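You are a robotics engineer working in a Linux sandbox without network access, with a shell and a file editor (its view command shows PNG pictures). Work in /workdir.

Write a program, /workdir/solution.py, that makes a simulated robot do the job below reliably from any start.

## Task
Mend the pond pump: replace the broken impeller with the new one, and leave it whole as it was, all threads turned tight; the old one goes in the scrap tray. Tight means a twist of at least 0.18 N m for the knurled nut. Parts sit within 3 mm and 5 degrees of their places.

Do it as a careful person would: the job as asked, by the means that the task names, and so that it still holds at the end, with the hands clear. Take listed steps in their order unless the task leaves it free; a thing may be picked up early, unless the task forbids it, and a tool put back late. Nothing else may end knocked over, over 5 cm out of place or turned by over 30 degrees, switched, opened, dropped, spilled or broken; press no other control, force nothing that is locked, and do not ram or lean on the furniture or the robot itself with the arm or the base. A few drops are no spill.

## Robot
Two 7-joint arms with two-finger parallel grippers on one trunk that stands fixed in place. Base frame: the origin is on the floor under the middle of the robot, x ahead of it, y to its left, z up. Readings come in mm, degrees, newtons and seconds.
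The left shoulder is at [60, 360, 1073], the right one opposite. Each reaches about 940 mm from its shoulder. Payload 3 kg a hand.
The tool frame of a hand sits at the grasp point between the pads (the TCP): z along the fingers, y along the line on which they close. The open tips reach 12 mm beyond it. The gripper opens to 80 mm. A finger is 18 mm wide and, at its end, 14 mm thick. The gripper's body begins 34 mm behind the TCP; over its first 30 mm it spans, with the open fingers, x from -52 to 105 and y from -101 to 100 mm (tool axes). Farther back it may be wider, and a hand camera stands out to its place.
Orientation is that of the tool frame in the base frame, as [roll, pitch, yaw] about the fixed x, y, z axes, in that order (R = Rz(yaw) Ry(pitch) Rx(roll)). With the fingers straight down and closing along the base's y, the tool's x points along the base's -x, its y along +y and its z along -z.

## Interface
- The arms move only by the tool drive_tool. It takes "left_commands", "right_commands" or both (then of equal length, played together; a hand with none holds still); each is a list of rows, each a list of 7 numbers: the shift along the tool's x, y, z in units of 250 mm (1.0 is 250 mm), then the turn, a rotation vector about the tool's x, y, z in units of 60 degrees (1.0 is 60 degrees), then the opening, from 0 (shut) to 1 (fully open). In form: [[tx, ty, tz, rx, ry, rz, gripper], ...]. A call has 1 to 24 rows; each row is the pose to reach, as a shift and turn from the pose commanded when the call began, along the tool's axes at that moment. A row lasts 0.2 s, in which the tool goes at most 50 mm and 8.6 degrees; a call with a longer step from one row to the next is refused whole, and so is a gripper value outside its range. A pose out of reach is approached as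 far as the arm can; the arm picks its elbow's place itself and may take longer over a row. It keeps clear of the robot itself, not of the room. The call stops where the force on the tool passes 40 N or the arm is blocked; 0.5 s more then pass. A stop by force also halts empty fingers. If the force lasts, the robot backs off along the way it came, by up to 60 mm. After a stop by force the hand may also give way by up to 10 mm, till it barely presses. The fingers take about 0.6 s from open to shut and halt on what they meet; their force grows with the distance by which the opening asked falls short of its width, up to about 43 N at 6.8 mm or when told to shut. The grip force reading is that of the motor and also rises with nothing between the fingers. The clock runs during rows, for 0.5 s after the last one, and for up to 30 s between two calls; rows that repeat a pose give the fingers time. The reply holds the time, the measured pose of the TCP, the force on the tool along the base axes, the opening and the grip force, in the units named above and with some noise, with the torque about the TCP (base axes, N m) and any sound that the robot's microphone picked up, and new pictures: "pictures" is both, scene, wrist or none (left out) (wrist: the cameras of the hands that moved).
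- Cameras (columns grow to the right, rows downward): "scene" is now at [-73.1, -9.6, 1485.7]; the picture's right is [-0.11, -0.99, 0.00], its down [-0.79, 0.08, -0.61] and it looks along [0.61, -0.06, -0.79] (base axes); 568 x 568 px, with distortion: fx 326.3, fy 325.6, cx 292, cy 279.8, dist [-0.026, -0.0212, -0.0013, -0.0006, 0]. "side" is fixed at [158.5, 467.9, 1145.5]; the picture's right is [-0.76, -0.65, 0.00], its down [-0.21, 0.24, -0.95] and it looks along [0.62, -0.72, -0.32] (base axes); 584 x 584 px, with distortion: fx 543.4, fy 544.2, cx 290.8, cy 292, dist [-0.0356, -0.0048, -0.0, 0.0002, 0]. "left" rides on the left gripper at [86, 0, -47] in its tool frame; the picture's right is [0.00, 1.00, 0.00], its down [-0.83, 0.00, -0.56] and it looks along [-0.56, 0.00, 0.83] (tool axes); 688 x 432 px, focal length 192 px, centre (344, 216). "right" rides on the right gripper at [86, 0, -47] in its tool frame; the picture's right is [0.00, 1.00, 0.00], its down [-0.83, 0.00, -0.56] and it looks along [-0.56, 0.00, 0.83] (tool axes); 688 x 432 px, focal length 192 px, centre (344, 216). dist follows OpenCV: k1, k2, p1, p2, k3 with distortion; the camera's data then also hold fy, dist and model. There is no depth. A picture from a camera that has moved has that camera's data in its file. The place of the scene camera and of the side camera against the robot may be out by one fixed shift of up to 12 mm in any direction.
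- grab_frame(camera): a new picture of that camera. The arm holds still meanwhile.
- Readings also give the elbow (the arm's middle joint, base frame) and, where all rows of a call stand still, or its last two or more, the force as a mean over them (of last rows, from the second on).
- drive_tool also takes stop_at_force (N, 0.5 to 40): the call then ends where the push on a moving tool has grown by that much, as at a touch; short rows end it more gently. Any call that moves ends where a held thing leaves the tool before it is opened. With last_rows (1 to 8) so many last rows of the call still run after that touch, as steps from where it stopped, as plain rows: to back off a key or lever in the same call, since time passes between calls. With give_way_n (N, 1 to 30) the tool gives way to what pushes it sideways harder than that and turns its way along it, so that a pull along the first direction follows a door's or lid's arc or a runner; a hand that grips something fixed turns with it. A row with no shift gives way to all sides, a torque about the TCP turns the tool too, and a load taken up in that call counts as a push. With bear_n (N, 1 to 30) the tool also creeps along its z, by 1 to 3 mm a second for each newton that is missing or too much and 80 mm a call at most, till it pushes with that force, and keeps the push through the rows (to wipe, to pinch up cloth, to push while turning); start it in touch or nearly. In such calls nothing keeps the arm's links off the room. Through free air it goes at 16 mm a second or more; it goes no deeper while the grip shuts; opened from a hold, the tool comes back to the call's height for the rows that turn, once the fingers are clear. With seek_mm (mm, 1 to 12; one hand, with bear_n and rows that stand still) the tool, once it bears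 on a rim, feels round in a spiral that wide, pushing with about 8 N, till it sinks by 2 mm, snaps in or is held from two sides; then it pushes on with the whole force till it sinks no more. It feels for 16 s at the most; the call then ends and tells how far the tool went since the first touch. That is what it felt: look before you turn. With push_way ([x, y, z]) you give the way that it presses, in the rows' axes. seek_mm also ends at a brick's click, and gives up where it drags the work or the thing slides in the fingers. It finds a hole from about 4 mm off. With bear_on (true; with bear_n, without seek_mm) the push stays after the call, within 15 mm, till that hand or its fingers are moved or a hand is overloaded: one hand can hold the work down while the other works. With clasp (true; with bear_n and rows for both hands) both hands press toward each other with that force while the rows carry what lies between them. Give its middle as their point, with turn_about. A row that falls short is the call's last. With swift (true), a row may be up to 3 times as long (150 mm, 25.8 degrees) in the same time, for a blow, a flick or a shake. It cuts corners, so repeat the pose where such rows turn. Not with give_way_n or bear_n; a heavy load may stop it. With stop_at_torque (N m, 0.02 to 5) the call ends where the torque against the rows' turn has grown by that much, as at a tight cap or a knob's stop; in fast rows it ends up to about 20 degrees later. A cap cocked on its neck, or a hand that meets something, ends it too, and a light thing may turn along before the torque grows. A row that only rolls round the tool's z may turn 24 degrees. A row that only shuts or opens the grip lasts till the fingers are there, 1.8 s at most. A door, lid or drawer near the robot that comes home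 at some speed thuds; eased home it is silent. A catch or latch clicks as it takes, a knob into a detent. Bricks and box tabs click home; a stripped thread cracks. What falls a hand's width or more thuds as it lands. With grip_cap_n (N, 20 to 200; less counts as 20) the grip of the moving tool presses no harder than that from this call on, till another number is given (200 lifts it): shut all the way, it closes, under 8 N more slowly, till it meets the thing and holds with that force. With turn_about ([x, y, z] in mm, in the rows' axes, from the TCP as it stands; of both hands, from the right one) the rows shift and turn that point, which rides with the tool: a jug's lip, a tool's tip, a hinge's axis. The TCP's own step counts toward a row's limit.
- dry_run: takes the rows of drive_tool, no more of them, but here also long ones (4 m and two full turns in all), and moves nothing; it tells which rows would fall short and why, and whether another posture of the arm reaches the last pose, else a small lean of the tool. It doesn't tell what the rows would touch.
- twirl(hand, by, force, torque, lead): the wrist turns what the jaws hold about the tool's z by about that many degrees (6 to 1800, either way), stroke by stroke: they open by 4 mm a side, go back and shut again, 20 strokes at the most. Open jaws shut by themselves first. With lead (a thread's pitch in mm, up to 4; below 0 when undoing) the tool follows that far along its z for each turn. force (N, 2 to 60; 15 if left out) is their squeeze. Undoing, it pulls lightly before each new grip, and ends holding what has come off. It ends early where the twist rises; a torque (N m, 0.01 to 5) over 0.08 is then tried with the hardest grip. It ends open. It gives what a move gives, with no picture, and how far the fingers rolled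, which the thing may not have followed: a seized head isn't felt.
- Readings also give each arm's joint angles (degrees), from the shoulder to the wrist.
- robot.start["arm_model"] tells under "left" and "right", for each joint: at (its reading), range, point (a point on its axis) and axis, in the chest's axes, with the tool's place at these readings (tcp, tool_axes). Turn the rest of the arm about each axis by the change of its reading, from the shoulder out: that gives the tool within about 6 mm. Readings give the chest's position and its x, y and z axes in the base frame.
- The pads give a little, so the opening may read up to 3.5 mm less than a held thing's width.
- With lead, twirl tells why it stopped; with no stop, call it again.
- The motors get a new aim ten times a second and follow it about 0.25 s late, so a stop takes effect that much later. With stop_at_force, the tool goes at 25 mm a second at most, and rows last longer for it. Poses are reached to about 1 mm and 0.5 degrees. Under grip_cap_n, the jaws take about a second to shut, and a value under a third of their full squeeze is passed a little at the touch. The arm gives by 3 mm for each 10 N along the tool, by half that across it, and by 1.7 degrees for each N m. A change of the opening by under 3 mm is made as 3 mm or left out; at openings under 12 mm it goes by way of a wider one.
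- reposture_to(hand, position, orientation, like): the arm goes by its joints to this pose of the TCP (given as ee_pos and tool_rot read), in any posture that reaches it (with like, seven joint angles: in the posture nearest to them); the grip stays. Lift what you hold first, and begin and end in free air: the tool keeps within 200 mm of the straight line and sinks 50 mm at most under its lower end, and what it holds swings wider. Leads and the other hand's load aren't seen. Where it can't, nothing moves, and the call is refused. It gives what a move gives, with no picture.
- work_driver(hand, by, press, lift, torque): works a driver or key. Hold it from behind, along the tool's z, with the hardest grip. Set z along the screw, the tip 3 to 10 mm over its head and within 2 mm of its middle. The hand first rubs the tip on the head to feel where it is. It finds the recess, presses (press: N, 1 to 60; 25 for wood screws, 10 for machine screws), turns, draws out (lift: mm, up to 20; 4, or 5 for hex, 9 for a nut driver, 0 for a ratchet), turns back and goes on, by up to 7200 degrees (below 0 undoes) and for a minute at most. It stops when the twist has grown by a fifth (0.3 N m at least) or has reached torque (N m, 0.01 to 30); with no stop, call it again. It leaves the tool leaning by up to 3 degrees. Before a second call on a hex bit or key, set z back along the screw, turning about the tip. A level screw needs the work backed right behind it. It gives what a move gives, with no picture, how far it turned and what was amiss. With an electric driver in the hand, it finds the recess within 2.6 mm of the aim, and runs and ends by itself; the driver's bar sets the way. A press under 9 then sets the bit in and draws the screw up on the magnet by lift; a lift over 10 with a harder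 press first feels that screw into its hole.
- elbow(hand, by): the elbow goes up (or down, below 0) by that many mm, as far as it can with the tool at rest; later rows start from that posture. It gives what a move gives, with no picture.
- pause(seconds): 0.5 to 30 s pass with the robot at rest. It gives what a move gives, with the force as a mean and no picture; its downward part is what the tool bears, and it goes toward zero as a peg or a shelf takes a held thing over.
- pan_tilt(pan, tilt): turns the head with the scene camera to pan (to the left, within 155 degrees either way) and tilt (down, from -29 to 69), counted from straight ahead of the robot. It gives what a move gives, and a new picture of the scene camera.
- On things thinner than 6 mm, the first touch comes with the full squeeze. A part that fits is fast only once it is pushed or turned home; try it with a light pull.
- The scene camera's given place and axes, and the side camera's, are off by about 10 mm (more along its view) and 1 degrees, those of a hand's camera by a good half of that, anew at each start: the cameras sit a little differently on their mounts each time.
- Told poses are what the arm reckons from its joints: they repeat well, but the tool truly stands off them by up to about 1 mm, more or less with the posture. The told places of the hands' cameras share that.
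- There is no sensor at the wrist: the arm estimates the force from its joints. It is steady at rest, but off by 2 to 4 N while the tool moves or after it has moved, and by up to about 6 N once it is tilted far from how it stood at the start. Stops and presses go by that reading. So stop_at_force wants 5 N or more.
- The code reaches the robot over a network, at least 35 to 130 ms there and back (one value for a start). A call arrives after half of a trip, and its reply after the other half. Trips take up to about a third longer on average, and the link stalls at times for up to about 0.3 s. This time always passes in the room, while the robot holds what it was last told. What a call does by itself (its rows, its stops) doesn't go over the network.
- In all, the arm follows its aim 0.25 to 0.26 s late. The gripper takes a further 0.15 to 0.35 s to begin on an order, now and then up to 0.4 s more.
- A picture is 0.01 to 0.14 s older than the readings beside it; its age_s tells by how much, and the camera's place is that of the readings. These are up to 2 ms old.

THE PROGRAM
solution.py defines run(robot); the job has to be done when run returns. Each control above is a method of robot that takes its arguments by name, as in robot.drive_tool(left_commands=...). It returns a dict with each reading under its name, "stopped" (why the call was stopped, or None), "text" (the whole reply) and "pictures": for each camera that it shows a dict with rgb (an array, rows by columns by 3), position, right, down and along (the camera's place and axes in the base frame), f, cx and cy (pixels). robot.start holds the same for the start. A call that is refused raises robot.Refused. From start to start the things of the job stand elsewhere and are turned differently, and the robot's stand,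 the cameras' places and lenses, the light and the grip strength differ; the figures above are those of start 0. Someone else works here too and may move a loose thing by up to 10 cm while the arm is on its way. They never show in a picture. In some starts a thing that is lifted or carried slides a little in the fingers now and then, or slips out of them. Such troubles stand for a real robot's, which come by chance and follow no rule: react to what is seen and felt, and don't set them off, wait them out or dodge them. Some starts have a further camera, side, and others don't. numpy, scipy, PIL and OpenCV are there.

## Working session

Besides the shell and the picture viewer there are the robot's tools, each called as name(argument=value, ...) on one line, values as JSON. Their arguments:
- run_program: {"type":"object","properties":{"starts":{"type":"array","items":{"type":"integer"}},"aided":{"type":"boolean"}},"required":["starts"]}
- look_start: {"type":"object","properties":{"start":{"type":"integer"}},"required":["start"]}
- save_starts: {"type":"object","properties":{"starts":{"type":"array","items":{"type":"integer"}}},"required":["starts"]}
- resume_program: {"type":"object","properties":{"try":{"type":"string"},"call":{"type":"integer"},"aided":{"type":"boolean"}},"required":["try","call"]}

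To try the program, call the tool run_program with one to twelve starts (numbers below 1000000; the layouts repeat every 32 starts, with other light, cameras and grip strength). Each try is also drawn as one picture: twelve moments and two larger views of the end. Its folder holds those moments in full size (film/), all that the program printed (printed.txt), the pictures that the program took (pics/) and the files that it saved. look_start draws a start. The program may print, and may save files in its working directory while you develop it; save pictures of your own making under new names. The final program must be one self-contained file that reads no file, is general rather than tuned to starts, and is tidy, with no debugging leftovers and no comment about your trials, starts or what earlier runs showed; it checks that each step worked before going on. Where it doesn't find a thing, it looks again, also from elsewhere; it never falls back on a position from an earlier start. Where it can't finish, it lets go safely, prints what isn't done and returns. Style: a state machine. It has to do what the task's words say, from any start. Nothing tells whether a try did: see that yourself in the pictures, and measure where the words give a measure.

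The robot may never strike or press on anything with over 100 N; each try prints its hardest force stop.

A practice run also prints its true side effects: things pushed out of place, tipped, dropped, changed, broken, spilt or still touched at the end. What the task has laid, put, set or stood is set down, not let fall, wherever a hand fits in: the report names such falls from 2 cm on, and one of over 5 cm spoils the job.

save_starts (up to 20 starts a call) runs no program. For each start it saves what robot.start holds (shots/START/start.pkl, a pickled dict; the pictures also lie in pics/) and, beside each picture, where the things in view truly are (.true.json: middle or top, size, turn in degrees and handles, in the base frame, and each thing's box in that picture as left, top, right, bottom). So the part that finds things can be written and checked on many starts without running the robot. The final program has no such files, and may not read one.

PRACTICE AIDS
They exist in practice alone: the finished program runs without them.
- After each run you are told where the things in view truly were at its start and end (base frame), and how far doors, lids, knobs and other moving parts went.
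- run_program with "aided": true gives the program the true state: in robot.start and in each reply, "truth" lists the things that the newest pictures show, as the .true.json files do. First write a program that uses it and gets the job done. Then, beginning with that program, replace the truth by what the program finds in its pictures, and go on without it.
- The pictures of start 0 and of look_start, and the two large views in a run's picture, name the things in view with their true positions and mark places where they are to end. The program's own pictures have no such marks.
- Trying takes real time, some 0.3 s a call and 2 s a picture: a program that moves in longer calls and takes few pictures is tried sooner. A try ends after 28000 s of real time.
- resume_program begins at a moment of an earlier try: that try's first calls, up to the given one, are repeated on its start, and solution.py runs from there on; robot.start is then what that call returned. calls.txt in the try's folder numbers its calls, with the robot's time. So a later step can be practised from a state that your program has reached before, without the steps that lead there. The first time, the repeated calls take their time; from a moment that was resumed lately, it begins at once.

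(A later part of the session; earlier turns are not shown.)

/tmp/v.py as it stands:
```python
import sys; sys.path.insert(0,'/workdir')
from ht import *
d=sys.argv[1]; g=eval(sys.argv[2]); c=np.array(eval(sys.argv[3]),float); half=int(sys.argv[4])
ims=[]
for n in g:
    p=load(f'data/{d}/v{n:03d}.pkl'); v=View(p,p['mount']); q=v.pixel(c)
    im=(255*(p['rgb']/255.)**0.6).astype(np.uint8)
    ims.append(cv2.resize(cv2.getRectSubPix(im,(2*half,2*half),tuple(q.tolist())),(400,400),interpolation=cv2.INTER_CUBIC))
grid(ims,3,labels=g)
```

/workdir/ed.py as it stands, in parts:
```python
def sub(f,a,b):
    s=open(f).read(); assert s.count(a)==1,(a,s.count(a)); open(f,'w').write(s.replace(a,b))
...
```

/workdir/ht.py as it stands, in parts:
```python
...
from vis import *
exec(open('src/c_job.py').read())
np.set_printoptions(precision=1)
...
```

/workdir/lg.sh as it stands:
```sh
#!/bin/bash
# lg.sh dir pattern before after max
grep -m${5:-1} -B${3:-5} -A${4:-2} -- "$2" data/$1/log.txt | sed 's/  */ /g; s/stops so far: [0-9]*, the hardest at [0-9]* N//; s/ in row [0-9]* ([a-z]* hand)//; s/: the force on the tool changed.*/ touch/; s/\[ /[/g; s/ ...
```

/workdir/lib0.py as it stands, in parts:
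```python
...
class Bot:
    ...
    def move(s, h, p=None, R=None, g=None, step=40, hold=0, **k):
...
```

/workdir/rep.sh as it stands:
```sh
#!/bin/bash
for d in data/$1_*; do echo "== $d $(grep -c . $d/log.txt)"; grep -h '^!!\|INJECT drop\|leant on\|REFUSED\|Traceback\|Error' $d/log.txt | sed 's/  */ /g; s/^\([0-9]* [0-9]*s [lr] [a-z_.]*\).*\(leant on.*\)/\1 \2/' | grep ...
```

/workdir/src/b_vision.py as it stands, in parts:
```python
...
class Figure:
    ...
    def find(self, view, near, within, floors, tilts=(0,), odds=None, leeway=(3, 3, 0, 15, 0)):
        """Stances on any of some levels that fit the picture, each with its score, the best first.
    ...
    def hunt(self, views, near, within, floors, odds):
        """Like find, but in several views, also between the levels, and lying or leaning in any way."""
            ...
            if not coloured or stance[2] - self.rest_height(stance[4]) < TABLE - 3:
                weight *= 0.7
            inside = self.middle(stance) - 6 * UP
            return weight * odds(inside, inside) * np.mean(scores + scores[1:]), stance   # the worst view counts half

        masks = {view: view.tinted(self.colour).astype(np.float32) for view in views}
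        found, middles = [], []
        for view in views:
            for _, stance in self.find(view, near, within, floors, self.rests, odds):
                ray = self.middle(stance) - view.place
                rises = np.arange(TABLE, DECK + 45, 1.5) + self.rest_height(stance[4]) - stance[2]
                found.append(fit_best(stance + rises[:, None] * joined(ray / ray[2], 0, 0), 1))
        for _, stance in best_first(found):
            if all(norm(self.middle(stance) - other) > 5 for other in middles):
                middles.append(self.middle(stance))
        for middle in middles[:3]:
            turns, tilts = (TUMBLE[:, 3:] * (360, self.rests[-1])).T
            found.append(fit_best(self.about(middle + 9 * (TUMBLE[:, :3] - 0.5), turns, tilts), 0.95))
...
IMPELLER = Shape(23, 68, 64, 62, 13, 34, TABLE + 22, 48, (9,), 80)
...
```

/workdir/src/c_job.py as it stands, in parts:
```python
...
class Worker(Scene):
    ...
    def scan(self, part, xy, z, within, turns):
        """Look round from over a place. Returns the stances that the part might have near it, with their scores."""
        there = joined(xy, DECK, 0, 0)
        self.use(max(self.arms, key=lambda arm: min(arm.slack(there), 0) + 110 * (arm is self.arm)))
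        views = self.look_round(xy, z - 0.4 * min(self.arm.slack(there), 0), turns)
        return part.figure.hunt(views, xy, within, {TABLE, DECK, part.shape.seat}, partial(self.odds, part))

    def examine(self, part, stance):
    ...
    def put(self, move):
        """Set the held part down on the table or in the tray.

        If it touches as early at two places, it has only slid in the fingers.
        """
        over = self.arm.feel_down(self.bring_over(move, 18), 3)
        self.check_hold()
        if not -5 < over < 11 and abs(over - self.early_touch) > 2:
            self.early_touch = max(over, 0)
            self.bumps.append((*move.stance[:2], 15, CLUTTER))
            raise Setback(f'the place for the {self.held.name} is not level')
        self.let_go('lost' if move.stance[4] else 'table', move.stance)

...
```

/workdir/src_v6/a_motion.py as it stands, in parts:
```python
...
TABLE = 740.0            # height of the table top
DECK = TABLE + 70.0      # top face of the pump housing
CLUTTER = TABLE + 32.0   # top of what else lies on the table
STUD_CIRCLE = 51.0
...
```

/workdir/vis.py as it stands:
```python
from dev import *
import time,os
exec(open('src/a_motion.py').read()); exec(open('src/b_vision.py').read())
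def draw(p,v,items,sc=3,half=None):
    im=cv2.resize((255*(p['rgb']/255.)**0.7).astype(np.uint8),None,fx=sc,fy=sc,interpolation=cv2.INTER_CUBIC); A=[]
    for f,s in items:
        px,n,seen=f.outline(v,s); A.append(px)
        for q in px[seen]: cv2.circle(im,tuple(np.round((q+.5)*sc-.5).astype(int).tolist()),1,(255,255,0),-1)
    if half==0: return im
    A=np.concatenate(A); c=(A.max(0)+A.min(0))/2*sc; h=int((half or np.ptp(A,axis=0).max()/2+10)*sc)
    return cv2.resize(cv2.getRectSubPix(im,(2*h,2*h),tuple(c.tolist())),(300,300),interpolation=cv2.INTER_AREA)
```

```bash
cd /workdir && grep "BAD\|ERR" /tmp/base_imp.txt; (timeout 2400 python3 ht.py "t in ('brown','blue') and d[5:8] in ('020','021','024','032','033') and not (('021_start84' in d or '033_start2029' in d or '033_start2024' in d) and g[0]>45) and not (t=='blue' and g[0]<18)" > /tmp/new_imp.txt 2>&1; echo done >> /tmp/new_imp.txt)
```

```text
021_start66 29x3 brown 6s 0.34 [750.4 191.3 824.1] t119 | err 40.7 t0 next 0.16 BAD [747.0, 162.0, 796.0]
021_start83 32x2 brown 7s 0.47 [715.6 77.3 829.1] t134 | err 16.3 t0 next 0.37 BAD [710.0, 62.0, 830.0]
032_start2022 56x2 brown 12s 0.42 [954.6 -89.3 777.5] t126 | err 55.3 t71 next 0.39 BAD [928.0, -135.0, 761.0]
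032_start2022 71x2 brown 13s 0.42 [968.9 -85.4 764.5] t130 | err 64.3 t71 next 0.39 BAD [928.0, -135.0, 761.0]
033_start2029 25x2 brown 8s 0.53 [825.7 116.6 767.9] t132 | err 141.8 t32 next 0.45 BAD [698.0, 85.0, 821.0]
033_start2029 27x3 brown 14s 0.26 [698.7 118.3 827.1] t125 | err 33.9 t32 next 0.26 BAD [698.0, 85.0, 821.0]
033_start2029 30x3 brown 15s 0.28 [738.8 121.5 841.6] t134 | err 58.5 t32 next 0.25 BAD [698.0, 85.0, 821.0]
033_start2029 33x2 brown 6s 0.48 [782.4 105.2 774.1] t74 | err 98.6 t32 next 0.46 BAD [698.0, 85.0, 821.0]
033_start2029 35x3 brown 9s 0.34 [703.1 83. 825.5] t130 | err 7.1 t32 next 0.30 BAD [698.0, 85.0, 821.0]
033_start2029 44x2 brown 8s 0.39 [676.6 -17.6 843.9] t125 | err 107.3 t32 next 0.39 BAD [698.0, 85.0, 821.0]
Still running in the background as job /tmp/bash_jobs.1000/1f93181299dd (pid 18473).
```

```bash
cd /workdir && grep "BAD\|ERR" /tmp/new_imp.txt; grep 2029 /tmp/new_imp.txt; echo; grep -h "no truth\|none" /tmp/new_imp.txt | awk '$2 ~ /x3/' | head -20
```

```text
021_start66 29x3 brown 5s 0.25 [753.4 176. 800.6] t32 | err 16.0 t0 next 0.24 BAD [747.0, 162.0, 796.0]
021_start66 38x2 brown 11s 0.47 [707.1 300.2 771.5] t41 | err 145.9 t0 next 0.47 BAD [747.0, 162.0, 796.0]
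021_start83 32x2 brown 7s 0.47 [715.6 77.3 829.1] t134 | err 16.3 t0 next 0.38 BAD [710.0, 62.0, 830.0]
021_start83 34x3 brown 9s 0.36 [714.7 77.2 812.9] t27 | err 23.3 t0 next 0.31 BAD [710.0, 62.0, 830.0]
032_start2022 46x2 brown 8s 0.37 [952.9 -91.7 780.3] t127 | err 53.6 t71 next 0.35 BAD [928.0, -135.0, 761.0]
032_start2022 71x2 brown 7s 0.42 [968.9 -85.4 764.5] t130 | err 64.3 t71 next 0.40 BAD [928.0, -135.0, 761.0]
033_start2029 27x3 brown 17s 0.23 [721.5 102.8 837.8] t127 | err 33.9 t32 next 0.23 BAD [698.0, 85.0, 821.0]
033_start2029 30x3 brown 18s 0.25 [717.6 91.7 812. ] t34 | err 22.6 t32 next 0.24 BAD [698.0, 85.0, 821.0]
033_start2029 44x2 brown 7s 0.42 [708.2 10.6 793.8] t44 | err 79.9 t32 next 0.39 BAD [698.0, 85.0, 821.0]
033_start2029 25x2 brown 7s 0.64 [697.5 85.2 823.5] t32 | err 2.5 t32 next 0.36
033_start2029 27x3 brown 17s 0.23 [721.5 102.8 837.8] t127 | err 33.9 t32 next 0.23 BAD [698.0, 85.0, 821.0]
033_start2029 30x3 brown 18s 0.25 [717.6 91.7 812. ] t34 | err 22.6 t32 next 0.24 BAD [698.0, 85.0, 821.0]
033_start2029 33x2 brown 6s 0.58 [698.5 85.6 821.1] t30 | err 0.8 t32 next 0.44
033_start2029 35x3 brown 9s 0.60 [698.6 85.4 821.2] t30 | err 0.8 t32 next 0.29
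033_start2029 38x3 brown 5s 0.26 [822.9 388.5 798.2] t126 | no truth
033_start2029 41x3 brown 6s 0.30 [834.4 392.6 763.5] t121 | no truth
033_start2029 44x2 brown 7s 0.42 [708.2 10.6 793.8] t44 | err 79.9 t32 next 0.39 BAD [698.0, 85.0, 821.0]

020_start33 36x3 brown 4s 0.22 [714.1 151.8 808.2] t126 | no truth
020_start33 39x3 brown 3s 0.15 [619.3 146.8 824. ] t60 | no truth
021_start66 32x3 brown 24s 0.27 [711.3 294. 783. ] t33 | no truth
021_start74 45x3 brown 0s none
021_start74 48x3 brown 4s 0.22 [ 505.9 -379.1 784.1] t66 | no truth
021_start74 51x3 brown 7s 0.27 [686.3 -13. 789.1] t119 | no truth
021_start74 54x3 brown 12s 0.69 [ 705.7 -180.1 803.2] t0 | no truth
021_start74 66x3 blue 8s 0.58 [767.1 240. 764. ] t82 | no truth
021_start74 70x3 blue 9s 0.79 [633.4 549.5 774. ] t0 | no truth
021_start75 37x3 brown 3s 0.24 [520.7 -56. 826.5] t131 | no truth
021_start75 40x3 brown 28s 0.33 [746.2 467. 773.2] t30 | no truth
021_start75 45x3 brown 24s 0.39 [755.7 465.9 774.7] t30 | no truth
021_start76 38x3 brown 5s 0.24 [ 717.5 -180.9 784.5] t30 | no truth
032_start2022 35x3 brown 6s 0.22 [869.4 -91.2 804.4] t63 | no truth
032_start2022 38x3 brown 6s 0.23 [800. -31.3 782.4] t127 | no truth
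033_start2029 38x3 brown 5s 0.26 [822.9 388.5 798.2] t126 | no truth
033_start2029 41x3 brown 6s 0.30 [834.4 392.6 763.5] t121 | no truth
```

```bash
cd /workdir && grep "021_start83\|021_start66\|032_start2022" /tmp/base_imp.txt; echo; grep "021_start83\|021_start66\|032_start2022" /tmp/new_imp.txt; python3 /tmp/v.py 021_start83 "[32,33,34,35,36]" "[710,62,830]" 90
```

```text
021_start66 27x2 brown 14s 0.59 [746.4 162.3 796.8] t0 | err 1.1 t0 next 0.46
021_start66 29x3 brown 6s 0.34 [750.4 191.3 824.1] t119 | err 40.7 t0 next 0.16 BAD [747.0, 162.0, 796.0]
021_start66 32x3 brown 20s 0.27 [724.7 301. 794.3] t135 | no truth
021_start66 35x3 brown 8s 0.60 [746.8 162.2 796.8] t0 | err 0.9 t0 next 0.35
021_start66 38x2 brown 11s 0.49 [745.7 162.8 797.4] t0 | err 2.0 t0 next 0.41
021_start66 40x3 brown 8s 0.62 [746.8 162.2 796.4] t0 | err 0.5 t0 next 0.29
021_start83 32x2 brown 7s 0.47 [715.6 77.3 829.1] t134 | err 16.3 t0 next 0.37 BAD [710.0, 62.0, 830.0]
021_start83 34x3 brown 7s 0.60 [710.3 62.3 830.7] t0 | err 0.8 t0 next 0.31
021_start83 38x2 brown 8s 0.90 [693. -95.9 762.2] t71 | err 1.5 t70 next 0.33
021_start83 40x3 brown 8s 0.90 [692.7 -95.5 762.8] t71 | err 1.9 t70 next 0.22
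032_start2022 33x2 brown 8s 0.43 [ 875.5 -122.6 789.3] t120 | no truth
032_start2022 35x3 brown 10s 0.26 [795.3 -72.9 771.1] t70 | no truth
032_start2022 38x3 brown 10s 0.27 [735.2 -36. 830. ] t126 | no truth
032_start2022 41x2 brown 7s 0.40 [ 912.5 -125.4 762.2] t66 | no truth
032_start2022 43x3 brown 8s 0.60 [ 927.3 -133.6 761.8] t71 | err 1.7 t71 next 0.34
032_start2022 46x2 brown 12s 0.56 [ 926.8 -134. 761.6] t73 | err 1.7 t71 next 0.37
032_start2022 48x3 brown 10s 0.57 [ 927.1 -133.8 761.7] t71 | err 1.7 t71 next 0.32
032_start2022 51x2 brown 12s 0.52 [ 927.6 -133.8 760.7] t72 | err 1.3 t71 next 0.36
032_start2022 53x3 brown 8s 0.59 [ 927. -133.6 761.1] t67 | err 1.7 t71 next 0.32
032_start2022 56x2 brown 12s 0.42 [954.6 -89.3 777.5] t126 | err 55.3 t71 next 0.39 BAD [928.0, -135.0, 761.0]
032_start2022 58x3 brown 10s 0.57 [ 927. -134. 761.5] t71 | err 1.5 t71 next 0.30
032_start2022 61x2 brown 12s 0.52 [ 927. -133.8 761.5] t73 | err 1.6 t71 next 0.36
032_start2022 63x3 brown 10s 0.54 [ 926.8 -134. 761.9] t71 | err 1.8 t71 next 0.28
032_start2022 66x2 brown 12s 0.53 [ 927.8 -133.7 760.5] t72 | err 1.4 t71 next 0.38
032_start2022 68x3 brown 10s 0.58 [ 927.1 -133.8 761.6] t71 | err 1.6 t71 next 0.29
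032_start2022 71x2 brown 13s 0.42 [968.9 -85.4 764.5] t130 | err 64.3 t71 next 0.39 BAD [928.0, -135.0, 761.0]
032_start2022 73x3 brown 10s 0.56 [ 927.2 -133.8 761.7] t71 | err 1.6 t71 next 0.25

021_start66 27x2 brown 13s 0.59 [746.4 162.3 796.8] t0 | err 1.1 t0 next 0.46
021_start66 29x3 brown 5s 0.25 [753.4 176. 800.6] t32 | err 16.0 t0 next 0.24 BAD [747.0, 162.0, 796.0]
021_start66 32x3 brown 24s 0.27 [711.3 294. 783. ] t33 | no truth
021_start66 35x3 brown 8s 0.60 [746.8 162.2 796.8] t0 | err 0.9 t0 next 0.32
021_start66 38x2 brown 11s 0.47 [707.1 300.2 771.5] t41 | err 145.9 t0 next 0.47 BAD [747.0, 162.0, 796.0]
021_start66 40x3 brown 8s 0.62 [746.8 162.2 796.4] t0 | err 0.5 t0 next 0.29
021_start83 32x2 brown 7s 0.47 [715.6 77.3 829.1] t134 | err 16.3 t0 next 0.38 BAD [710.0, 62.0, 830.0]
021_start83 34x3 brown 9s 0.36 [714.7 77.2 812.9] t27 | err 23.3 t0 next 0.31 BAD [710.0, 62.0, 830.0]
021_start83 38x2 brown 6s 0.90 [693. -95.9 762.2] t71 | err 1.5 t70 next 0.35
021_start83 40x3 brown 10s 0.90 [692.7 -95.5 762.8] t71 | err 1.9 t70 next 0.23
032_start2022 33x2 brown 5s 0.38 [ 692.8 -145.2 806.6] t31 | no truth
032_start2022 35x3 brown 6s 0.22 [869.4 -91.2 804.4] t63 | no truth
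032_start2022 38x3 brown 6s 0.23 [800. -31.3 782.4] t127 | no truth
032_start2022 41x2 brown 4s 0.47 [ 766.7 -238.8 772.3] t29 | no truth
032_start2022 43x3 brown 9s 0.57 [ 927.3 -133.7 762.1] t71 | err 1.8 t71 next 0.26
032_start2022 46x2 brown 8s 0.37 [952.9 -91.7 780.3] t127 | err 53.6 t71 next 0.35 BAD [928.0, -135.0, 761.0]
032_start2022 48x3 brown 10s 0.57 [ 927.1 -133.8 761.7] t71 | err 1.7 t71 next 0.32
032_start2022 51x2 brown 8s 0.52 [ 927.6 -133.8 760.7] t72 | err 1.3 t71 next 0.39
032_start2022 53x3 brown 9s 0.59 [ 927. -133.6 761.1] t67 | err 1.7 t71 next 0.32
032_start2022 56x2 brown 8s 0.53 [ 927.3 -133.9 761.2] t73 | err 1.4 t71 next 0.42
032_start2022 58x3 brown 11s 0.57 [ 927. -134. 761.5] t71 | err 1.5 t71 next 0.30
032_start2022 61x2 brown 8s 0.52 [ 927. -133.8 761.5] t73 | err 1.6 t71 next 0.37
032_start2022 63x3 brown 10s 0.54 [ 926.8 -134. 761.9] t71 | err 1.8 t71 next 0.32
032_start2022 66x2 brown 8s 0.55 [ 927.5 -133.8 761. ] t72 | err 1.3 t71 next 0.44
032_start2022 68x3 brown 10s 0.58 [ 927.1 -133.8 761.6] t71 | err 1.6 t71 next 0.27
032_start2022 71x2 brown 7s 0.42 [968.9 -85.4 764.5] t130 | err 64.3 t71 next 0.40 BAD [928.0, -135.0, 761.0]
032_start2022 73x3 brown 11s 0.54 [ 927.1 -133.8 761.6] t71 | err 1.6 t71 next 0.28
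```

View /workdir/pics/m.png

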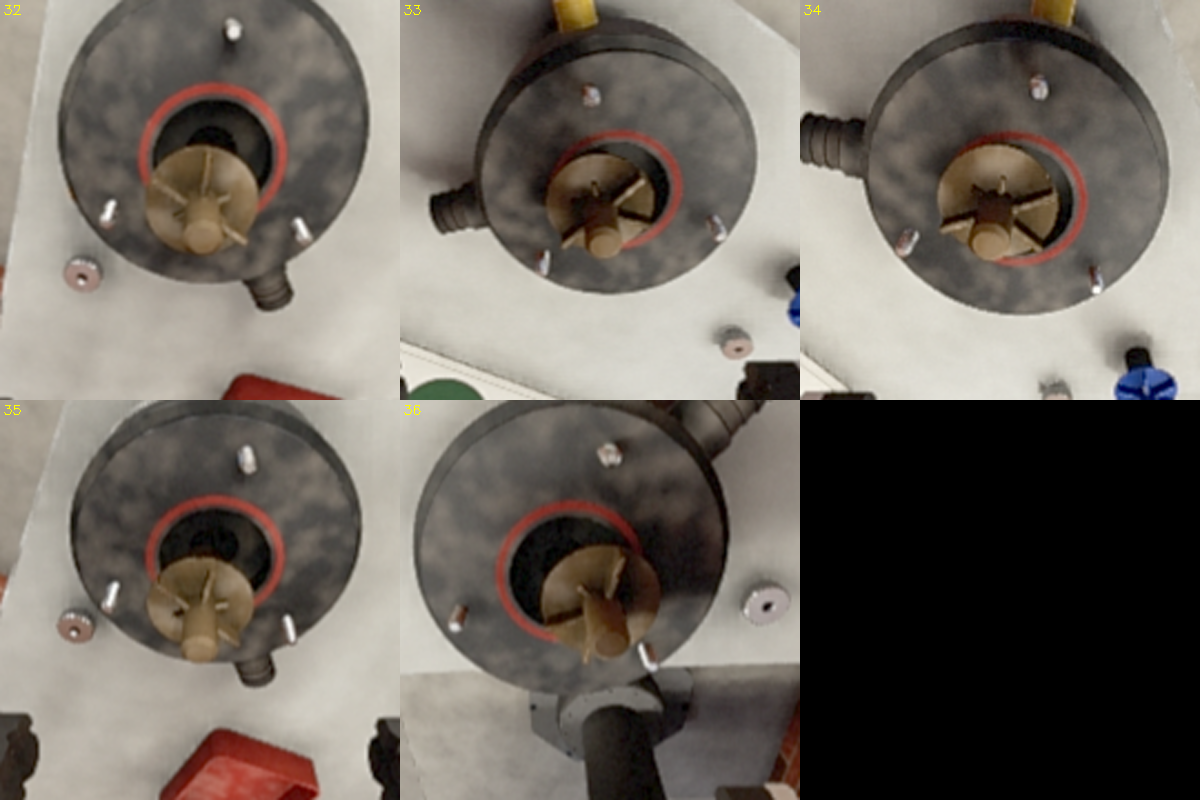

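```bash
cd /workdir && python3 - <<'E'
from ed import *
a,b,c='src/a_motion.py','src/b_vision.py','src/c_job.py'
sub(a,"CLUTTER = TABLE + 32.0 ","CHAMBER = TABLE + 55.0   # floor of the impeller's chamber in it\nCLUTTER = TABLE + 32.0 ")
sub(c,"""        return part.figure.hunt(views, xy, within, {TABLE, DECK, part.shape.seat}, partial(self.odds, part))
""","""        floors = {TABLE, DECK, part.shape.seat} | ({CHAMBER} if part.shape is IMPELLER else set())
        return part.figure.hunt(views, xy, within, floors, partial(self.odds, part))
""")
sub(b,"""            for _, stance in self.find(view, near, within, floors, self.rests, odds):
""","""            upright, anyhow = (self.find(view, near, within, floors, tilts, odds) for tilts in ((0,), self.rests))
            for _, stance in upright[:2] + anyhow:
""")
E
(timeout 3000 python3 ht.py "t in ('brown','blue') and d[5:8] in ('020','021','024','032','033') and not (('021_start84' in d or '033_start2029' in d or '033_start2024' in d) and g[0]>45) and not (t=='blue' and g[0]<18)" > /tmp/new_imp.txt 2>&1; echo done >> /tmp/new_imp.txt)
```

```text
Still running in the background as job /tmp/bash_jobs.1000/443bc00d49e6 (pid 18869).
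```

```bash
cd /workdir && grep -n "^!!\|INJECT\|=====" data/033_start2013/log.txt | cut -c1-150; W=210 ./lg.sh 033_start2013 "===== cage_on" 0 110
```

```text
1:===== survey after call 0
62:===== cage_off after call 18
73:INJECT plan {(3, 'pump'), (5, 'table'), (0, 'pump')}
78:INJECT drop strainer cage [726.2 -72.5 928.4 -30.1   0.1]
79:!! Trying to take the cage off: the strainer cage slipped out of the fingers.
139:===== cage_off after call 42
140:===== pump_near after call 42
163:===== nuts_off after call 53
216:===== nuts_off after call 97
267:INJECT drop knurled nut [694.5 -85.9 855.8  83.4  -0. ]
268:!! Trying to undo the nuts: the knurled nut slipped out of the fingers.
314:===== nuts_off after call 157
367:===== nuts_off after call 201
368:===== cover_off after call 201
385:===== old_out after call 211
409:===== old_out after call 225
410:===== new_in after call 225
485:===== cover_on after call 264
513:===== nuts_on after call 280
602:===== nuts_on after call 353
696:===== nuts_on after call 431
778:===== nuts_on after call 497
779:===== pump_back after call 497
802:===== cage_on after call 508
859:!! Trying to press the cage on: the place for the strainer cage is not level.
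865:!! Trying to press the cage on: the place for the strainer cage is not level.
871:!! Trying to press the cage on: the place for the strainer cage is not level.
877:!! Trying to press the cage on: the place for the strainer cage is not level.
883:!! Trying to press the cage on: the place for the strainer cage is not level.
889:!! Trying to press the cage on: the place for the strainer cage is not level.
919:===== cage_on after call 568
958:!! The pump is mended.
===== cage_on after call 508
 = plan_move strainer cage cost 790 grip [573.8 -357.1 810 32.6 52.] leave [641.7 -461.6 808.8 32.6 -40.] stance [674.4 -520.2 808.7 32.6 88.]
509 1213s r cage_on.install.set_aside.pick.reach_round.look.travel [604.1 -337.9 835.7 32.7 51.3] F [-1.6 1.3 1.5] T 0.23 g 30.1 cpu 24.2
 pic 89 
 = sight strainer cage table [612.7 -415 814 -12.4 180.]
 = plan_move strainer cage cost 782 grip [576.6 -358.5 810 32.6 52.] leave [641.7 -461.6 808.8 32.6 -40.] stance [674.4 -520.2 808.7 32.6 88.]
510 1216s r cage_on.install.set_aside.pick.reach_round [598.4 -345 828.7 32.7 51.2] F [0 0.7 0.6] T 0.21 g 30.1
511 1218s r cage_on.install.set_aside.pick.reach_round.creep [577.2 -358.4 808.3 32.2 51.5] F [-0.4 -0.4 1.5] T 0.03 g 30.1
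512 1220s r cage_on.install.set_aside.pick.shut_on.jaws [577.1 -358.5 808 32.3 51.5] F [-0.6 0.3 1.7] T 0.1 g 4.5
513 1223s r cage_on.install.set_aside.put.bring_over.travel [642.9 -460.6 826.1 32.8 -40.5] F [0 1.1 -0.7] T -0.1 g 4.5 elbow [229.9 -565.1 1262.1]
514 1226s r cage_on.install.set_aside.put.feel_down.rise [643.9 -460.6 810.5 33.3 -40.5] F [1.5 1 -1.2] T 0.01 g 4.5 stopped touch
515 1227s r cage_on.install.set_aside.put.let_go.jaws [643.9 -460.8 810.4 32.9 -40.8] F [1.6 1.7 -1.2] T 0.0 g 29.5 elbow [235 -575.9 1245.]
516 1228s r cage_on.install.set_aside.put.let_go [625.5 -471.3 833.9 32.7 -40.6] F [1.6 0.2 -1.9] T -0.06 g 29.5 elbow [212 -571.1 1270.1]
517 1232s r cage_on.install.set_aside.examine.scan.look_round.look.travel [710.7 -496.6 945.1 -86.9 0.] F [0.9 -0.5 -1.4] T -0.06 g 79.9
 pic 90 strainer cage [694, -488, 810] y123 t90
518 1235s r cage_on.install.set_aside.examine.scan.look_round.look.travel [711.2 -495.3 945 33.3 -0.5] F [-0.4 -0.1 -0.4] T 0.0 g 79.9 elbow [272.9 -412.1 1315.]
 pic 91 
519 1237s r cage_on.install.set_aside.examine.scan.look_round.look.travel [711.7 -495.7 945.3 153.3 0.2] F [-0.1 -1 -1.] T -0.03 g 79.9 elbow [265.1 -450 1309.9]
 pic 92 
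 = find green 0.54[681.8 -505.6 779.4 185.5 35.] 0.45[687 -520.6 757.8 104.9 15.] 0.44[687.8 -530.5 757.8 204.4 15.]
 = find green 0.60[693 -485.9 779.4 23.4 35.] 0.45[693.7 -487.9 757.8 332.7 15.] 0.43[707.9 -488.4 740 0 0.]
 = find green 0.42[676.6 -484.9 779.4 245.2 35.] 0.36[695.3 -542.2 757.8 3 15.] 0.35[656.8 -474.2 757.8 240 15.]
 = hunt green 0.37[689.1 -489 780.3 20.7 28.5] 0.37[667.1 -511.3 820.5 34.1 93.3] 0.34[687.2 -490.2 774.2 253 3.3]
 = examine strainer cage False lost [674.4 -520.2 808.7 32.6 88.]
520 1270s r cage_on.install.set_aside.locate.scan.look_round.look.travel [712.4 -496.8 890.4 38.1 -0.6] F [0.3 0.6 0.4] T -0.08 g 79.9 elbow [291 -418.1 1296.] cpu 35.9
 pic 93 
521 1272s r cage_on.install.set_aside.locate.scan.look_round.look.travel [712.3 -496 889.7 -61.7 0.] F [1 -0.7 0.5] T 0.02 g 79.9
 pic 94 strainer cage [693, -487, 809] y123 t90
 = find green 0.48[737.4 -438.3 757.8 21.1 15.] 0.42[734.3 -465.8 757.8 325.7 15.] 0.42[733 -429.6 757.8 42 15.]
 = find green 0.46[597.9 -465.8 808.7 299.9 90.] 0.38[680.8 -492.1 757.8 105.5 15.] 0.36[710.2 -625 814.1 134.2 156.]
 = hunt green 0.40[598.2 -466.7 807.6 299.2 89.5] 0.37[737.1 -438.5 757.5 19.7 14.5] 0.36[732.2 -466.8 760.2 322.4 16.6]
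522 1304s r cage_on.install.set_aside.locate.examine.scan.look_round.look.travel [619.7 -506.2 941.7 -89.8 0.5] F [-1 -0.8 -2.2] T -0.01 g 79.9 cpu 75.2
 pic 95 strainer cage [692, -487, 810] y123 t90
523 1306s r cage_on.install.set_aside.locate.examine.scan.look_round.look.travel [620.1 -506 942 30.3 -0.6] F [0.5 0.2 -2.3] T -0.1 g 79.9
 pic 96 
524 1309s r cage_on.install.set_aside.locate.examine.scan.look_round.look.travel [620.3 -506.1 942.8 150.4 0.3] F [0.7 0.5 -1.6] T -0.01 g 79.9 elbow [210.2 -409.1 1358.9]
 pic 97 
 = find green 0.37[667.1 -501.5 814.1 255.3 156.] 0.32[678.2 -528.6 757.8 98.6 15.] 0.31[672.5 -525.7 757.8 84 15.]
 = find green 0.75[704.8 -479.5 808.7 212.4 90.] 0.75[704.8 -479.6 808.7 212.3 90.] 0.72[704.5 -479.9 808.7 211.9 90.]
 = find green 0.36[658.4 -482.1 757.8 343.4 15.] 0.34[679.1 -494.6 814.1 164.7 156.] 0.34[661.2 -488.3 757.8 335.1 15.]
 = hunt green 0.74[661 -507.4 809.7 392.5 90.1] 0.65[703.7 -480 810 212.5 90.2] 0.65[703.7 -480 810.1 212.5 90.2]
 = examine strainer cage True table [661 -507.4 808.8 32.5 90.1]
 = locate strainer cage table [661 -507.4 808.8 32.5 90.1]
 = plan_move strainer cage cost 136 grip [718.3 -470.9 808.7 32.5 36.] leave [711.3 -496.6 820.8 32.5 -42.1] stance [699.4 -504.2 754.3 32.5 12.]
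525 1332s r cage_on.install.set_aside.pick.reach_round.look.travel [741.2 -456.4 905.1 32.7 35.3] F [-2 0.2 0.3] T -0.01 g 56.0 cpu 20.1
526 1335s r cage_on.install.set_aside.pick.reach_round.look.travel.creep [740.9 -456.6 846 32.8 35.4] F [-1.4 -0.3 0.6] T 0.09 g 56.0
527 1336s r cage_on.install.set_aside.pick.reach_round.look.travel [741 -456.6 846.5 32.8 35.3] F [-1.2 -0.2 1.] T 0.04 g 56.0
 pic 98 
 = sight strainer cage table [661.1 -506.2 808.8 32.5 90.1]
 = plan_move strainer cage cost 126 grip [718.4 -469.7 808.7 32.5 36.] leave [711.3 -496.6 820.8 32.5 -42.1] stance [699.4 -504.2 754.3 32.5 12.]
528 1337s r cage_on.install.set_aside.pick.reach_round [734.9 -459.4 835.4 32.8 35.3] F [0.5 -0.2 -1.3] T 0.01 g 56.0
529 1339s r cage_on.install.set_aside.pick.reach_round.creep [719.2 -469.9 809.1 32.8 35.3] F [0.5 -1 1.8] T -0.09 g 56.0
530 1341s r cage_on.install.set_aside.pick.shut_on.jaws [719.3 -468.8 809 32.4 35.4] F [0.6 0.1 -0.1] T -0.07 g 31.1
531 1344s r cage_on.install.set_aside.put.bring_over.travel [712.3 -495.9 890.8 32.8 -42.5] F [0.1 1 -2.2] T -0.08 g 31.1 elbow [254 -489.1 1302.]
532 1347s r cage_on.install.set_aside.put.bring_over.travel.creep [712.2 -496 840.4 32.7 -42.6] F [1 0.7 -0.8] T 0.12 g 31.1 elbow [272.9 -510 1270.2]
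533 1348s r cage_on.install.set_aside.put.bring_over.travel [712.1 -495.7 840.3 32.7 -42.5] F [1.1 0.5 -1.] T 0.12 g 31.1 elbow [272.9 -510 1270.2]
534 1351s r cage_on.install.set_aside.put.feel_down.rise [712.8 -496.1 816.8 32.7 -42.8] F [0.4 1.6 2.9] T 0.0 g 31.1 elbow [280 -521 1253.2]
!! Trying to press the cage on: the place for the strainer cage is not level.
 = free_spot strainer cage [810 -444 740 0 0.]
535 1354s r free_hand.put.bring_over.travel [814.1 -441 892.5 32.7 -46.5] F [1.4 0.7 -0.8] T 0.04 g 31.1 elbow [311 -475 1247.1]
536 1357s r free_hand.put.bring_over.travel.creep [815.1 -440.3 837.3 32.7 -46.5] F [1.8 0.8 -2.1] T 0.12 g 31.1 elbow [327.9 -485.1 1211.1]
537 1358s r free_hand.put.bring_over.travel [815 -440.4 837.3 32.7 -46.5] F [2 0.5 -2.4] T 0.15 g 31.1 elbow [327.9 -485.1 1211.1]
538 1361s r free_hand.put.feel_down.rise [815.3 -440.9 812.7 32.7 -46.5] F [2 1.6 -0.2] T 0.04 g 31.1 elbow [333.9 -490.1 1193.]
!! Trying to press the cage on: the place for the strainer cage is not level.
 = free_spot strainer cage [682 -388 740 0 0.]
539 1363s r free_hand.put.bring_over.travel [686.1 -385.6 892 32.7 -46.5] F [1.7 1.8 -1.3] T -0.07 g 31.1 elbow [251.2 -504.1 1294.9]
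540 1366s r free_hand.put.bring_over.travel.creep [687.2 -385.3 836.5 32.4 -46.8] F [1.8 2.3 0.] T -0.1 g 31.1 elbow [277 -533.1 1244.2]
541 1367s r free_hand.put.bring_over.travel [687.2 -385.4 836.6 32.4 -46.7] F [1.8 2.4 -0.1] T -0.11 g 31.1 elbow [277 -533.1 1244.2]
542 1370s r free_hand.put.feel_down.rise [687.5 -384.8 812 32.4 -46.9] F [1 0.4 -1.3] T 0.11 g 31.1 elbow [289.1 -523 1238.8]
!! Trying to press the cage on: the place for the strainer cage is not level.
 = free_spot strainer cage [650 -292 740 0 0.]
543 1373s r free_hand.put.bring_over.travel [652.5 -287.6 891.1 63.1 -46.4] F [-0.1 1.1 -2.9] T -0.05 g 31.1 elbow [247.9 -469 1317.]
544 1376s r free_hand.put.bring_over.travel.creep [653 -287.1 837.1 63.1 -46.4] F [0.3 1.5 -1.2] T 0.1 g 31.1 elbow [277.3 -491.2 1279.]
545 1377s r free_hand.put.bring_over.travel [653.1 -287.2 836.7 63.1 -46.4] F [0.2 2.4 -1.4] T 0.04 g 31.1 elbow [277.3 -491.2 1279.]
546 1380s r free_hand.put.feel_down.rise [653.1 -287.2 812.5 63 -46.6] F [-1 -1 0.3] T 0.12 g 31.1 elbow [288 -499.9 1259.8]
!! Trying to press the cage on: the place for the strainer cage is not level.
 = free_spot strainer cage [642 -196 740 0 0.]
547 1382s r free_hand.put.bring_over.travel [644.4 -191.9 892.1 63 -46.4] F [-0.3 -0.2 -3.5] T 0.08 g 31.1 elbow [270.9 -447.9 1307.1]
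548 1385s r free_hand.put.bring_over.travel.creep [644.8 -190.6 837.3 63.1 -46.4] F [1.2 -0.3 -1.9] T 0.24 g 31.1 elbow [303 -470.1 1261.]
549 1386s r free_hand.put.bring_over.travel [644.7 -190.6 837.3 63.1 -46.4] F [1.3 -0.3 -1.5] T 0.26 g 31.1 elbow [303 -470.1 1261.]
550 1390s r free_hand.put.feel_down.rise [645.2 -191.1 812.4 63 -46.6] F [1.4 -0.1 0.4] T 0.34 g 31.1 elbow [316.1 -477.1 1238.9]
!! Trying to press the cage on: the place for the strainer cage is not level.
 = free_spot strainer cage [786 -548 740 0 0.]
551 1394s r free_hand.put.bring_over.travel [790.8 -547.9 924.6 2 -46.5] F [0.6 2 -1.5] T -0.2 g 31.1 elbow [293 -482 1267.]
552 1399s r free_hand.put.bring_over.travel.creep [791.5 -547.8 837.1 2 -46.5] F [2.2 2.4 -0.6] T -0.16 g 31.1 elbow [313.3 -524.1 1199.2]
553 1400s r free_hand.put.bring_over.travel [791.6 -547.8 837.1 2 -46.5] F [2 2.7 -0.8] T -0.17 g 31.1 elbow [313.3 -524.1 1199.2]
554 1403s r free_hand.put.feel_down.rise [791.8 -547.5 812.5 2 -46.5] F [1.3 2.5 -0.6] T -0.05 g 31.1 elbow [317 -532 1177.]
!! Trying to press the cage on: the place for the strainer cage is not level.
 = free_spot strainer cage [626 156 740 0 0.]
555 1408s r free_hand.put.bring_over.travel [674.3 -36.3 995.6 24.4 -46.5] F [1.7 0.6 -2.4] T -0.11 g 31.1
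556 1411s r free_hand.put.bring_over.travel [629.7 158.4 925 32.5 -46.6] F [0 1.5 -1.3] T -0.11 g 31.1
557 1415s r free_hand.put.bring_over.travel.creep [630.9 159.7 838.3 32.5 -46.6] F [1 0.2 -1.7] T 0.17 g 31.1
558 1416s r free_hand.put.bring_over.travel [631.2 159.2 838.2 32.5 -46.6] F [1.4 -0.2 -1.3] T 0.19 g 31.1
559 1419s r free_hand.put.feel_down.rise [630.9 159.5 813.5 32.5 -46.6] F [-0.2 0.2 -0.5] T 0.05 g 31.1
560 1420s r free_hand.put.let_go.jaws [631.1 159.3 813.6 32.5 -46.6] F [0.1 0.1 1.] T 0.07 g 56.2
561 1422s r free_hand.put.let_go [612.1 146.3 835.7 32.5 -46.6] F [2.1 1.4 -0.7] T -0.12 g 56.2
562 1425s r tidy_up.locate.scan.use.travel [594.3 -165.6 990.8 20 -0.5] F [0.7 1.2 -2.2] T -0.1 g 56.2
563 1428s r tidy_up.locate.scan.use.unwind [596.1 -164.8 990 19.9 -0.] F [-0.5 -0.4 -2.2] T -0.24 g 56.2 q [22.7 9 -2.8 119.6 0.8 51.3 -0.5]
564 1430s r tidy_up.locate.scan.look_round.look.travel [625.8 156.3 889 -7.5 -0.] F [-0.4 -0.2 -1.5] T -0.13 g 79.9
 pic 99 strainer cage [630, 158, 777] y160 t0
565 1433s r tidy_up.locate.scan.look_round.look.travel [626.7 156 889.5 92.2 0.3] F [0.2 1.3 -1.9] T -0.03 g 79.9
 pic 100 
 = find green 0.90[629.8 158 740 0 0.] 0.53[628 164.3 814.1 301.9 156.]
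 = find green 0.91[630.9 158.2 740 0 0.] 0.53[636.7 155.4 814.1 141.1 156.]
 = hunt green 1.04[630.6 158.1 739.7 0 0.] 1.04[630.6 158.1 739.7 0 0.] 0.98[630.6 158.1 739.7 40.5 0.1]
566 1465s r tidy_up.locate.examine.scan.look_round.look.travel [630.1 157.6 878.8 207.4 -0.] F [2.4 -0.2 -0.1] T -0.04 g 79.9 cpu 84.4
 pic 101 
567 1468s r tidy_up.locate.examine.scan.look_round.look.travel [630.3 157.8 879.3 87.5 0.] F [0.5 0 -1.2] T 0.0 g 79.9
 pic 102 
568 1470s r tidy_up.locate.examine.scan.look_round.look.travel [630.2 157.8 879.4 -32.7 0.1] F [-0.5 -1.6 -1.7] T -0.1 g 79.9
 pic 103 
```

```bash
cd /workdir && python3 - <<'E'
from ed import *
c='src/c_job.py'
sub(c,"""        If it touches as early at two places, it has only slid in the fingers.
""","""        If it touches as early at two places, it has only slid in the fingers. A tilted part may touch
        late, as it swivels in them.
""")
sub(c,"""        if not -5 < over < 11 and abs(over - self.early_touch) > 2:
            self.early_touch = max(over, 0)
""","""        if over > 11 and abs(over - self.early_touch) > 2 or over < -5 and not move.stance[4]:
            self.early_touch = over
""")
E
wc -l /tmp/new_imp.txt; ./rep.sh 035
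```

```text
96 /tmp/new_imp.txt
== data/035_start3000 696
  1 !! The pump is mended.
== data/035_start3002 731
  1 !! The pump is mended.
== data/035_start3011 856
  1 !! Trying to turn the nuts tight: the knurled nut is not where it was.
  1 !! The pump is mended.
== data/035_start3012 689
  1 !! The pump is mended.
== data/035_start3013 660
  1 !! The pump is mended.
== data/035_start3014 815
  1 !! Trying to seat the new impeller: the new impeller is not where it was.
  1 !! The pump is mended.
== data/035_start3015 796
  1 !! Trying to seat the new impeller: the new impeller is not where it was.
  1 !! The pump is mended.
== data/035_start3016 846
  1 !! The pump is mended.
== data/035_start3017 785
  1 !! The pump is mended.
== data/035_start3018 733
  1 !! The pump is mended.
== data/035_start3019 695
  1 !! The pump is mended.
== data/035_start3020 794
  1 !! The pump is mended.
```

```bash
cd /workdir && for s in 3014 3015 3011; do echo "=== $s"; W=190 ./lg.sh 035_start$s "is not where it was" 6 22 | grep -v "^ pic\|= find"; done
```

```text
=== 3014
 = look_at_pump [702.8 -54.3] 28.0
 = plan_move new impeller cost 46 grip [580.4 114.4 804 120 0.] leave [702.8 -54.3 826 120 0.] stance [702.8 -54.3 762 0 0.]
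199 455s r new_in.install.pick.reach_round.look.travel [580.8 114.5 848.8 119.9 -0.] F [1.1 1.8 -1.] T -0.28 g 33.8
!! Trying to seat the new impeller: the new impeller is not where it was.
200 456s r free_hand.jaws [580.9 114.4 848.9 119.9 -0.] F [1 1.9 -1.1] T -0.3 g 41.8
201 457s r free_hand [580.5 114.3 884.2 119.9 -0.] F [1.4 0.7 -0.8] T -0.39 g 41.8
202 459s r tidy_up.locate.scan.look_round.look.travel [602.3 103.5 900.7 90.6 -0.1] F [0.1 0.4 -2.5] T -0.2 g 79.7
203 462s r tidy_up.locate.scan.look_round.look.travel [602.1 103.9 900.5 -9.4 -0.1] F [0.1 1.9 -1.1] T -0.23 g 79.7
 = hunt blue 0.84[628.7 183.3 786.2 235.6 127.8] 0.84[628.7 183.3 786.1 235.5 127.8] 0.84[628.6 183.3 786.2 235.6 127.9]
204 466s r tidy_up.locate.examine.scan.look_round.look.travel [609.3 148.3 860.1 -32.3 0.] F [0.2 1.1 0.] T -0.16 g 79.7 cpu 2.9
205 469s r tidy_up.locate.examine.scan.look_round.look.travel [609.8 148.1 860.2 87.9 0.1] F [1.2 0.6 -2.2] T -0.21 g 79.7
206 471s r tidy_up.locate.examine.scan.look_round.look.travel [609.7 147.8 860.1 207.7 0.2] F [0 0.6 -0.2] T -0.25 g 79.7
 = hunt blue 0.94[628.5 182.5 788 234.8 130.1] 0.93[628.5 182.5 788 234.7 130.2] 0.93[628.5 182.5 788 234.7 130.1]
 = examine new impeller True table [628.5 182.5 788.5 -125.2 130.1]
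 = locate new impeller table [628.5 182.5 788.5 -125.2 130.1]
===== new_in after call 206
=== 3015
220 540s r new_in.install.set_aside.use.rest.unwind [379.3 -343.7 1060.3 3 -0.] F [-2.9 -2.9 0.2] T 0.11 g 80.0 q [2.1 -41.7 0.8 158.1 0.7 63.7 -0.6]
221 543s l new_in.install.set_aside.use.unwind [595.8 165.2 990 -19.9 0.3] F [-1.1 0.9 -0.6] T 0.18 g 80.0 q [17.5 9.1 2.6 119.4 -0.7 51.9 0.6]
 = plan_move new impeller cost 0 grip [758.9 314.3 804 -15 0.] leave [642 92 804 -15 0.] stance [642 92 740 0 0.]
222 546s l new_in.install.set_aside.pick.reach_round.look.travel [759.3 313.7 849.2 -15.4 -0.3] F [-2.2 1 -0.4] T -0.11 g 33.9
!! Trying to seat the new impeller: the new impeller is not where it was.
223 547s l free_hand.jaws [759.2 313.6 849.1 -14.9 -0.4] F [-2.5 0.9 -0.7] T -0.04 g 41.9
224 548s l free_hand [759.4 313.9 884.5 -14.9 -0.4] F [-1.9 0.8 -1.5] T 0.01 g 41.9
225 550s l tidy_up.locate.scan.look_round.look.travel [759.3 313.7 883.3 -53.8 -0.2] F [-2.2 -0.1 -0.8] T 0.15 g 80.0
226 553s l tidy_up.locate.scan.look_round.look.travel [759.2 313.8 883 46.2 0.] F [-2.7 -0.6 -1.] T -0.12 g 80.0
 = hunt blue 0.87[793 406.5 750 248.7 69.9] 0.87[793 406.5 750 248.7 69.9] 0.78[794.9 405.1 747.8 245.8 67.4]
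227 560s l tidy_up.locate.examine.scan.look_round.look.travel [774.3 358.3 850.4 74.8 0.2] F [-1.8 0.6 -0.9] T 0.07 g 80.0 cpu 5.2
228 562s l tidy_up.locate.examine.scan.look_round.look.travel [774.5 357.6 849.9 -44.9 -0.2] F [-1.6 1.1 -0.9] T -0.01 g 80.0
229 565s l tidy_up.locate.examine.scan.look_round.look.travel [774.6 358 850.2 -165.2 0.1] F [-2.5 -0.5 -0.4] T 0.02 g 80.0
 = hunt blue 0.75[792.7 406.3 751.2 248.4 70.2] 0.75[792.7 406.3 751.2 248.4 70.2] 0.67[794 405.6 749.9 246.7 69.6]
 = examine new impeller True table [792.7 406.3 749.8 -111.6 70.2]
 = locate new impeller table [792.7 406.3 749.8 -111.6 70.2]
===== new_in after call 229
=== 3011
 = look_at_pump [711.3 -71.5] 60.6
 = plan_move knurled nut cost 19 grip [690 -356 758 60.4 0.] leave [736.4 -27.1 840.1 60.4 0.] stance [736.4 -27.1 822.1 60.4 0.]
275 682s r nuts_on.install.pick.reach_round.look.travel [689.8 -355.9 803.7 60.4 0.1] F [0.3 -1.8 1.2] T -0.11 g 33.2
!! Trying to turn the nuts tight: the knurled nut is not where it was.
276 683s r free_hand.jaws [689.8 -355.9 803.8 60.4 0.1] F [0.2 -1.8 1.3] T -0.09 g 41.1
277 684s r free_hand [689.2 -356 837.8 60.4 0.1] F [-0.2 -2.7 -0.9] T 0.0 g 41.1
278 686s r tidy_up.locate.scan.look_round.look.travel [689.7 -356.2 864.4 50.4 -0.1] F [-1 -3.1 -1.] T 0.16 g 80.1
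279 688s r tidy_up.locate.scan.look_round.look.travel [689.8 -355.7 864.4 -49.5 0.2] F [-1.1 -1.9 -1.5] T 0.07 g 80.1
 = hunt glinting 0.89[709.3 -277.8 739.5 0 0.] 0.89[709.4 -277.8 739.5 0 0.] 0.86[709.6 -278.2 739.5 295.9 -2.1]
280 707s r tidy_up.locate.examine.scan.look_round.look.travel [709.2 -277.4 821.7 -67.9 -0.2] F [-1.5 -1.8 0.4] T -0.01 g 80.1 cpu 17.3
281 710s r tidy_up.locate.examine.scan.look_round.look.travel [709.4 -277.4 822 52 -0.1] F [-0.9 -3.5 1.8] T 0.13 g 80.1
282 713s r tidy_up.locate.examine.scan.look_round.look.travel [709.2 -278.3 822 172.2 0.1] F [-1.3 -1.4 0.3] T -0.04 g 80.1 elbow [325 -417.9 1255.]
 = hunt glinting 0.88[708.7 -278.9 740 296.7 -3.] 0.88[708.3 -278.2 740 0 0.] 0.88[708.3 -278.2 740.1 0 0.]
 = examine knurled nut True table [708.7 -278.9 740 116.7 0.]
 = locate knurled nut table [708.7 -278.9 740 116.7 0.]
===== nuts_on after call 282
```

```bash
cd /workdir && grep -h "final_twist" data/035_*/log.txt | grep "= final" | awk '{print $NF}' | sort -n | tr '\n' ' '; echo; grep -h "= feel_top" data/035_*/log.txt | awk '{a[$3" "$4]=a[$3" "$4]" "$NF} END{for(k in a) print k, a[k]}'; wc -l /tmp/new_imp.txt
```

```text
0.2 0.25 0.25 0.29 0.3 0.32 0.32 0.34 0.34 0.34 0.35 0.36 0.36 0.36 0.36 0.37 0.38 0.39 0.39 0.39 0.39 0.4 0.4 0.4 0.41 0.41 0.41 0.41 0.42 0.43 0.44 0.44 0.45 0.46 0.48 0.5 0.5 
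knurled nut  -0.2 -0.1 -0.4 0.0 0.4 0.1 0.9 0.8 1.0 -0.3 -0.4 -0.4 -0.2 -0.3 -0.3 0.0 0.2 0.2 0.5 0.6 0.4 0.7 0.9 0.8 0.5 0.5 0.6 1.1 0.7 0.9 0.3 0.0 0.2 0.2 0.3 0.3
new impeller  -0.1 0.3 0.6 -0.2 -0.2 0.1 0.5 0.9 0.2 0.6 0.0 0.0
pump cover  -0.1 0.1 0.9 -0.1 -0.2 0.2 0.5 0.7 0.7 1.0 0.2 0.3
strainer cage  1.6 0.4 1.7 0.5 2.3 1.2 1.2 0.1 1.4 0.1 1.7 0.3 1.9 0.8 2.3 1.2 2.1 0.8 2.2 1.1 1.6 0.5 1.5 0.4
196 /tmp/new_imp.txt
```

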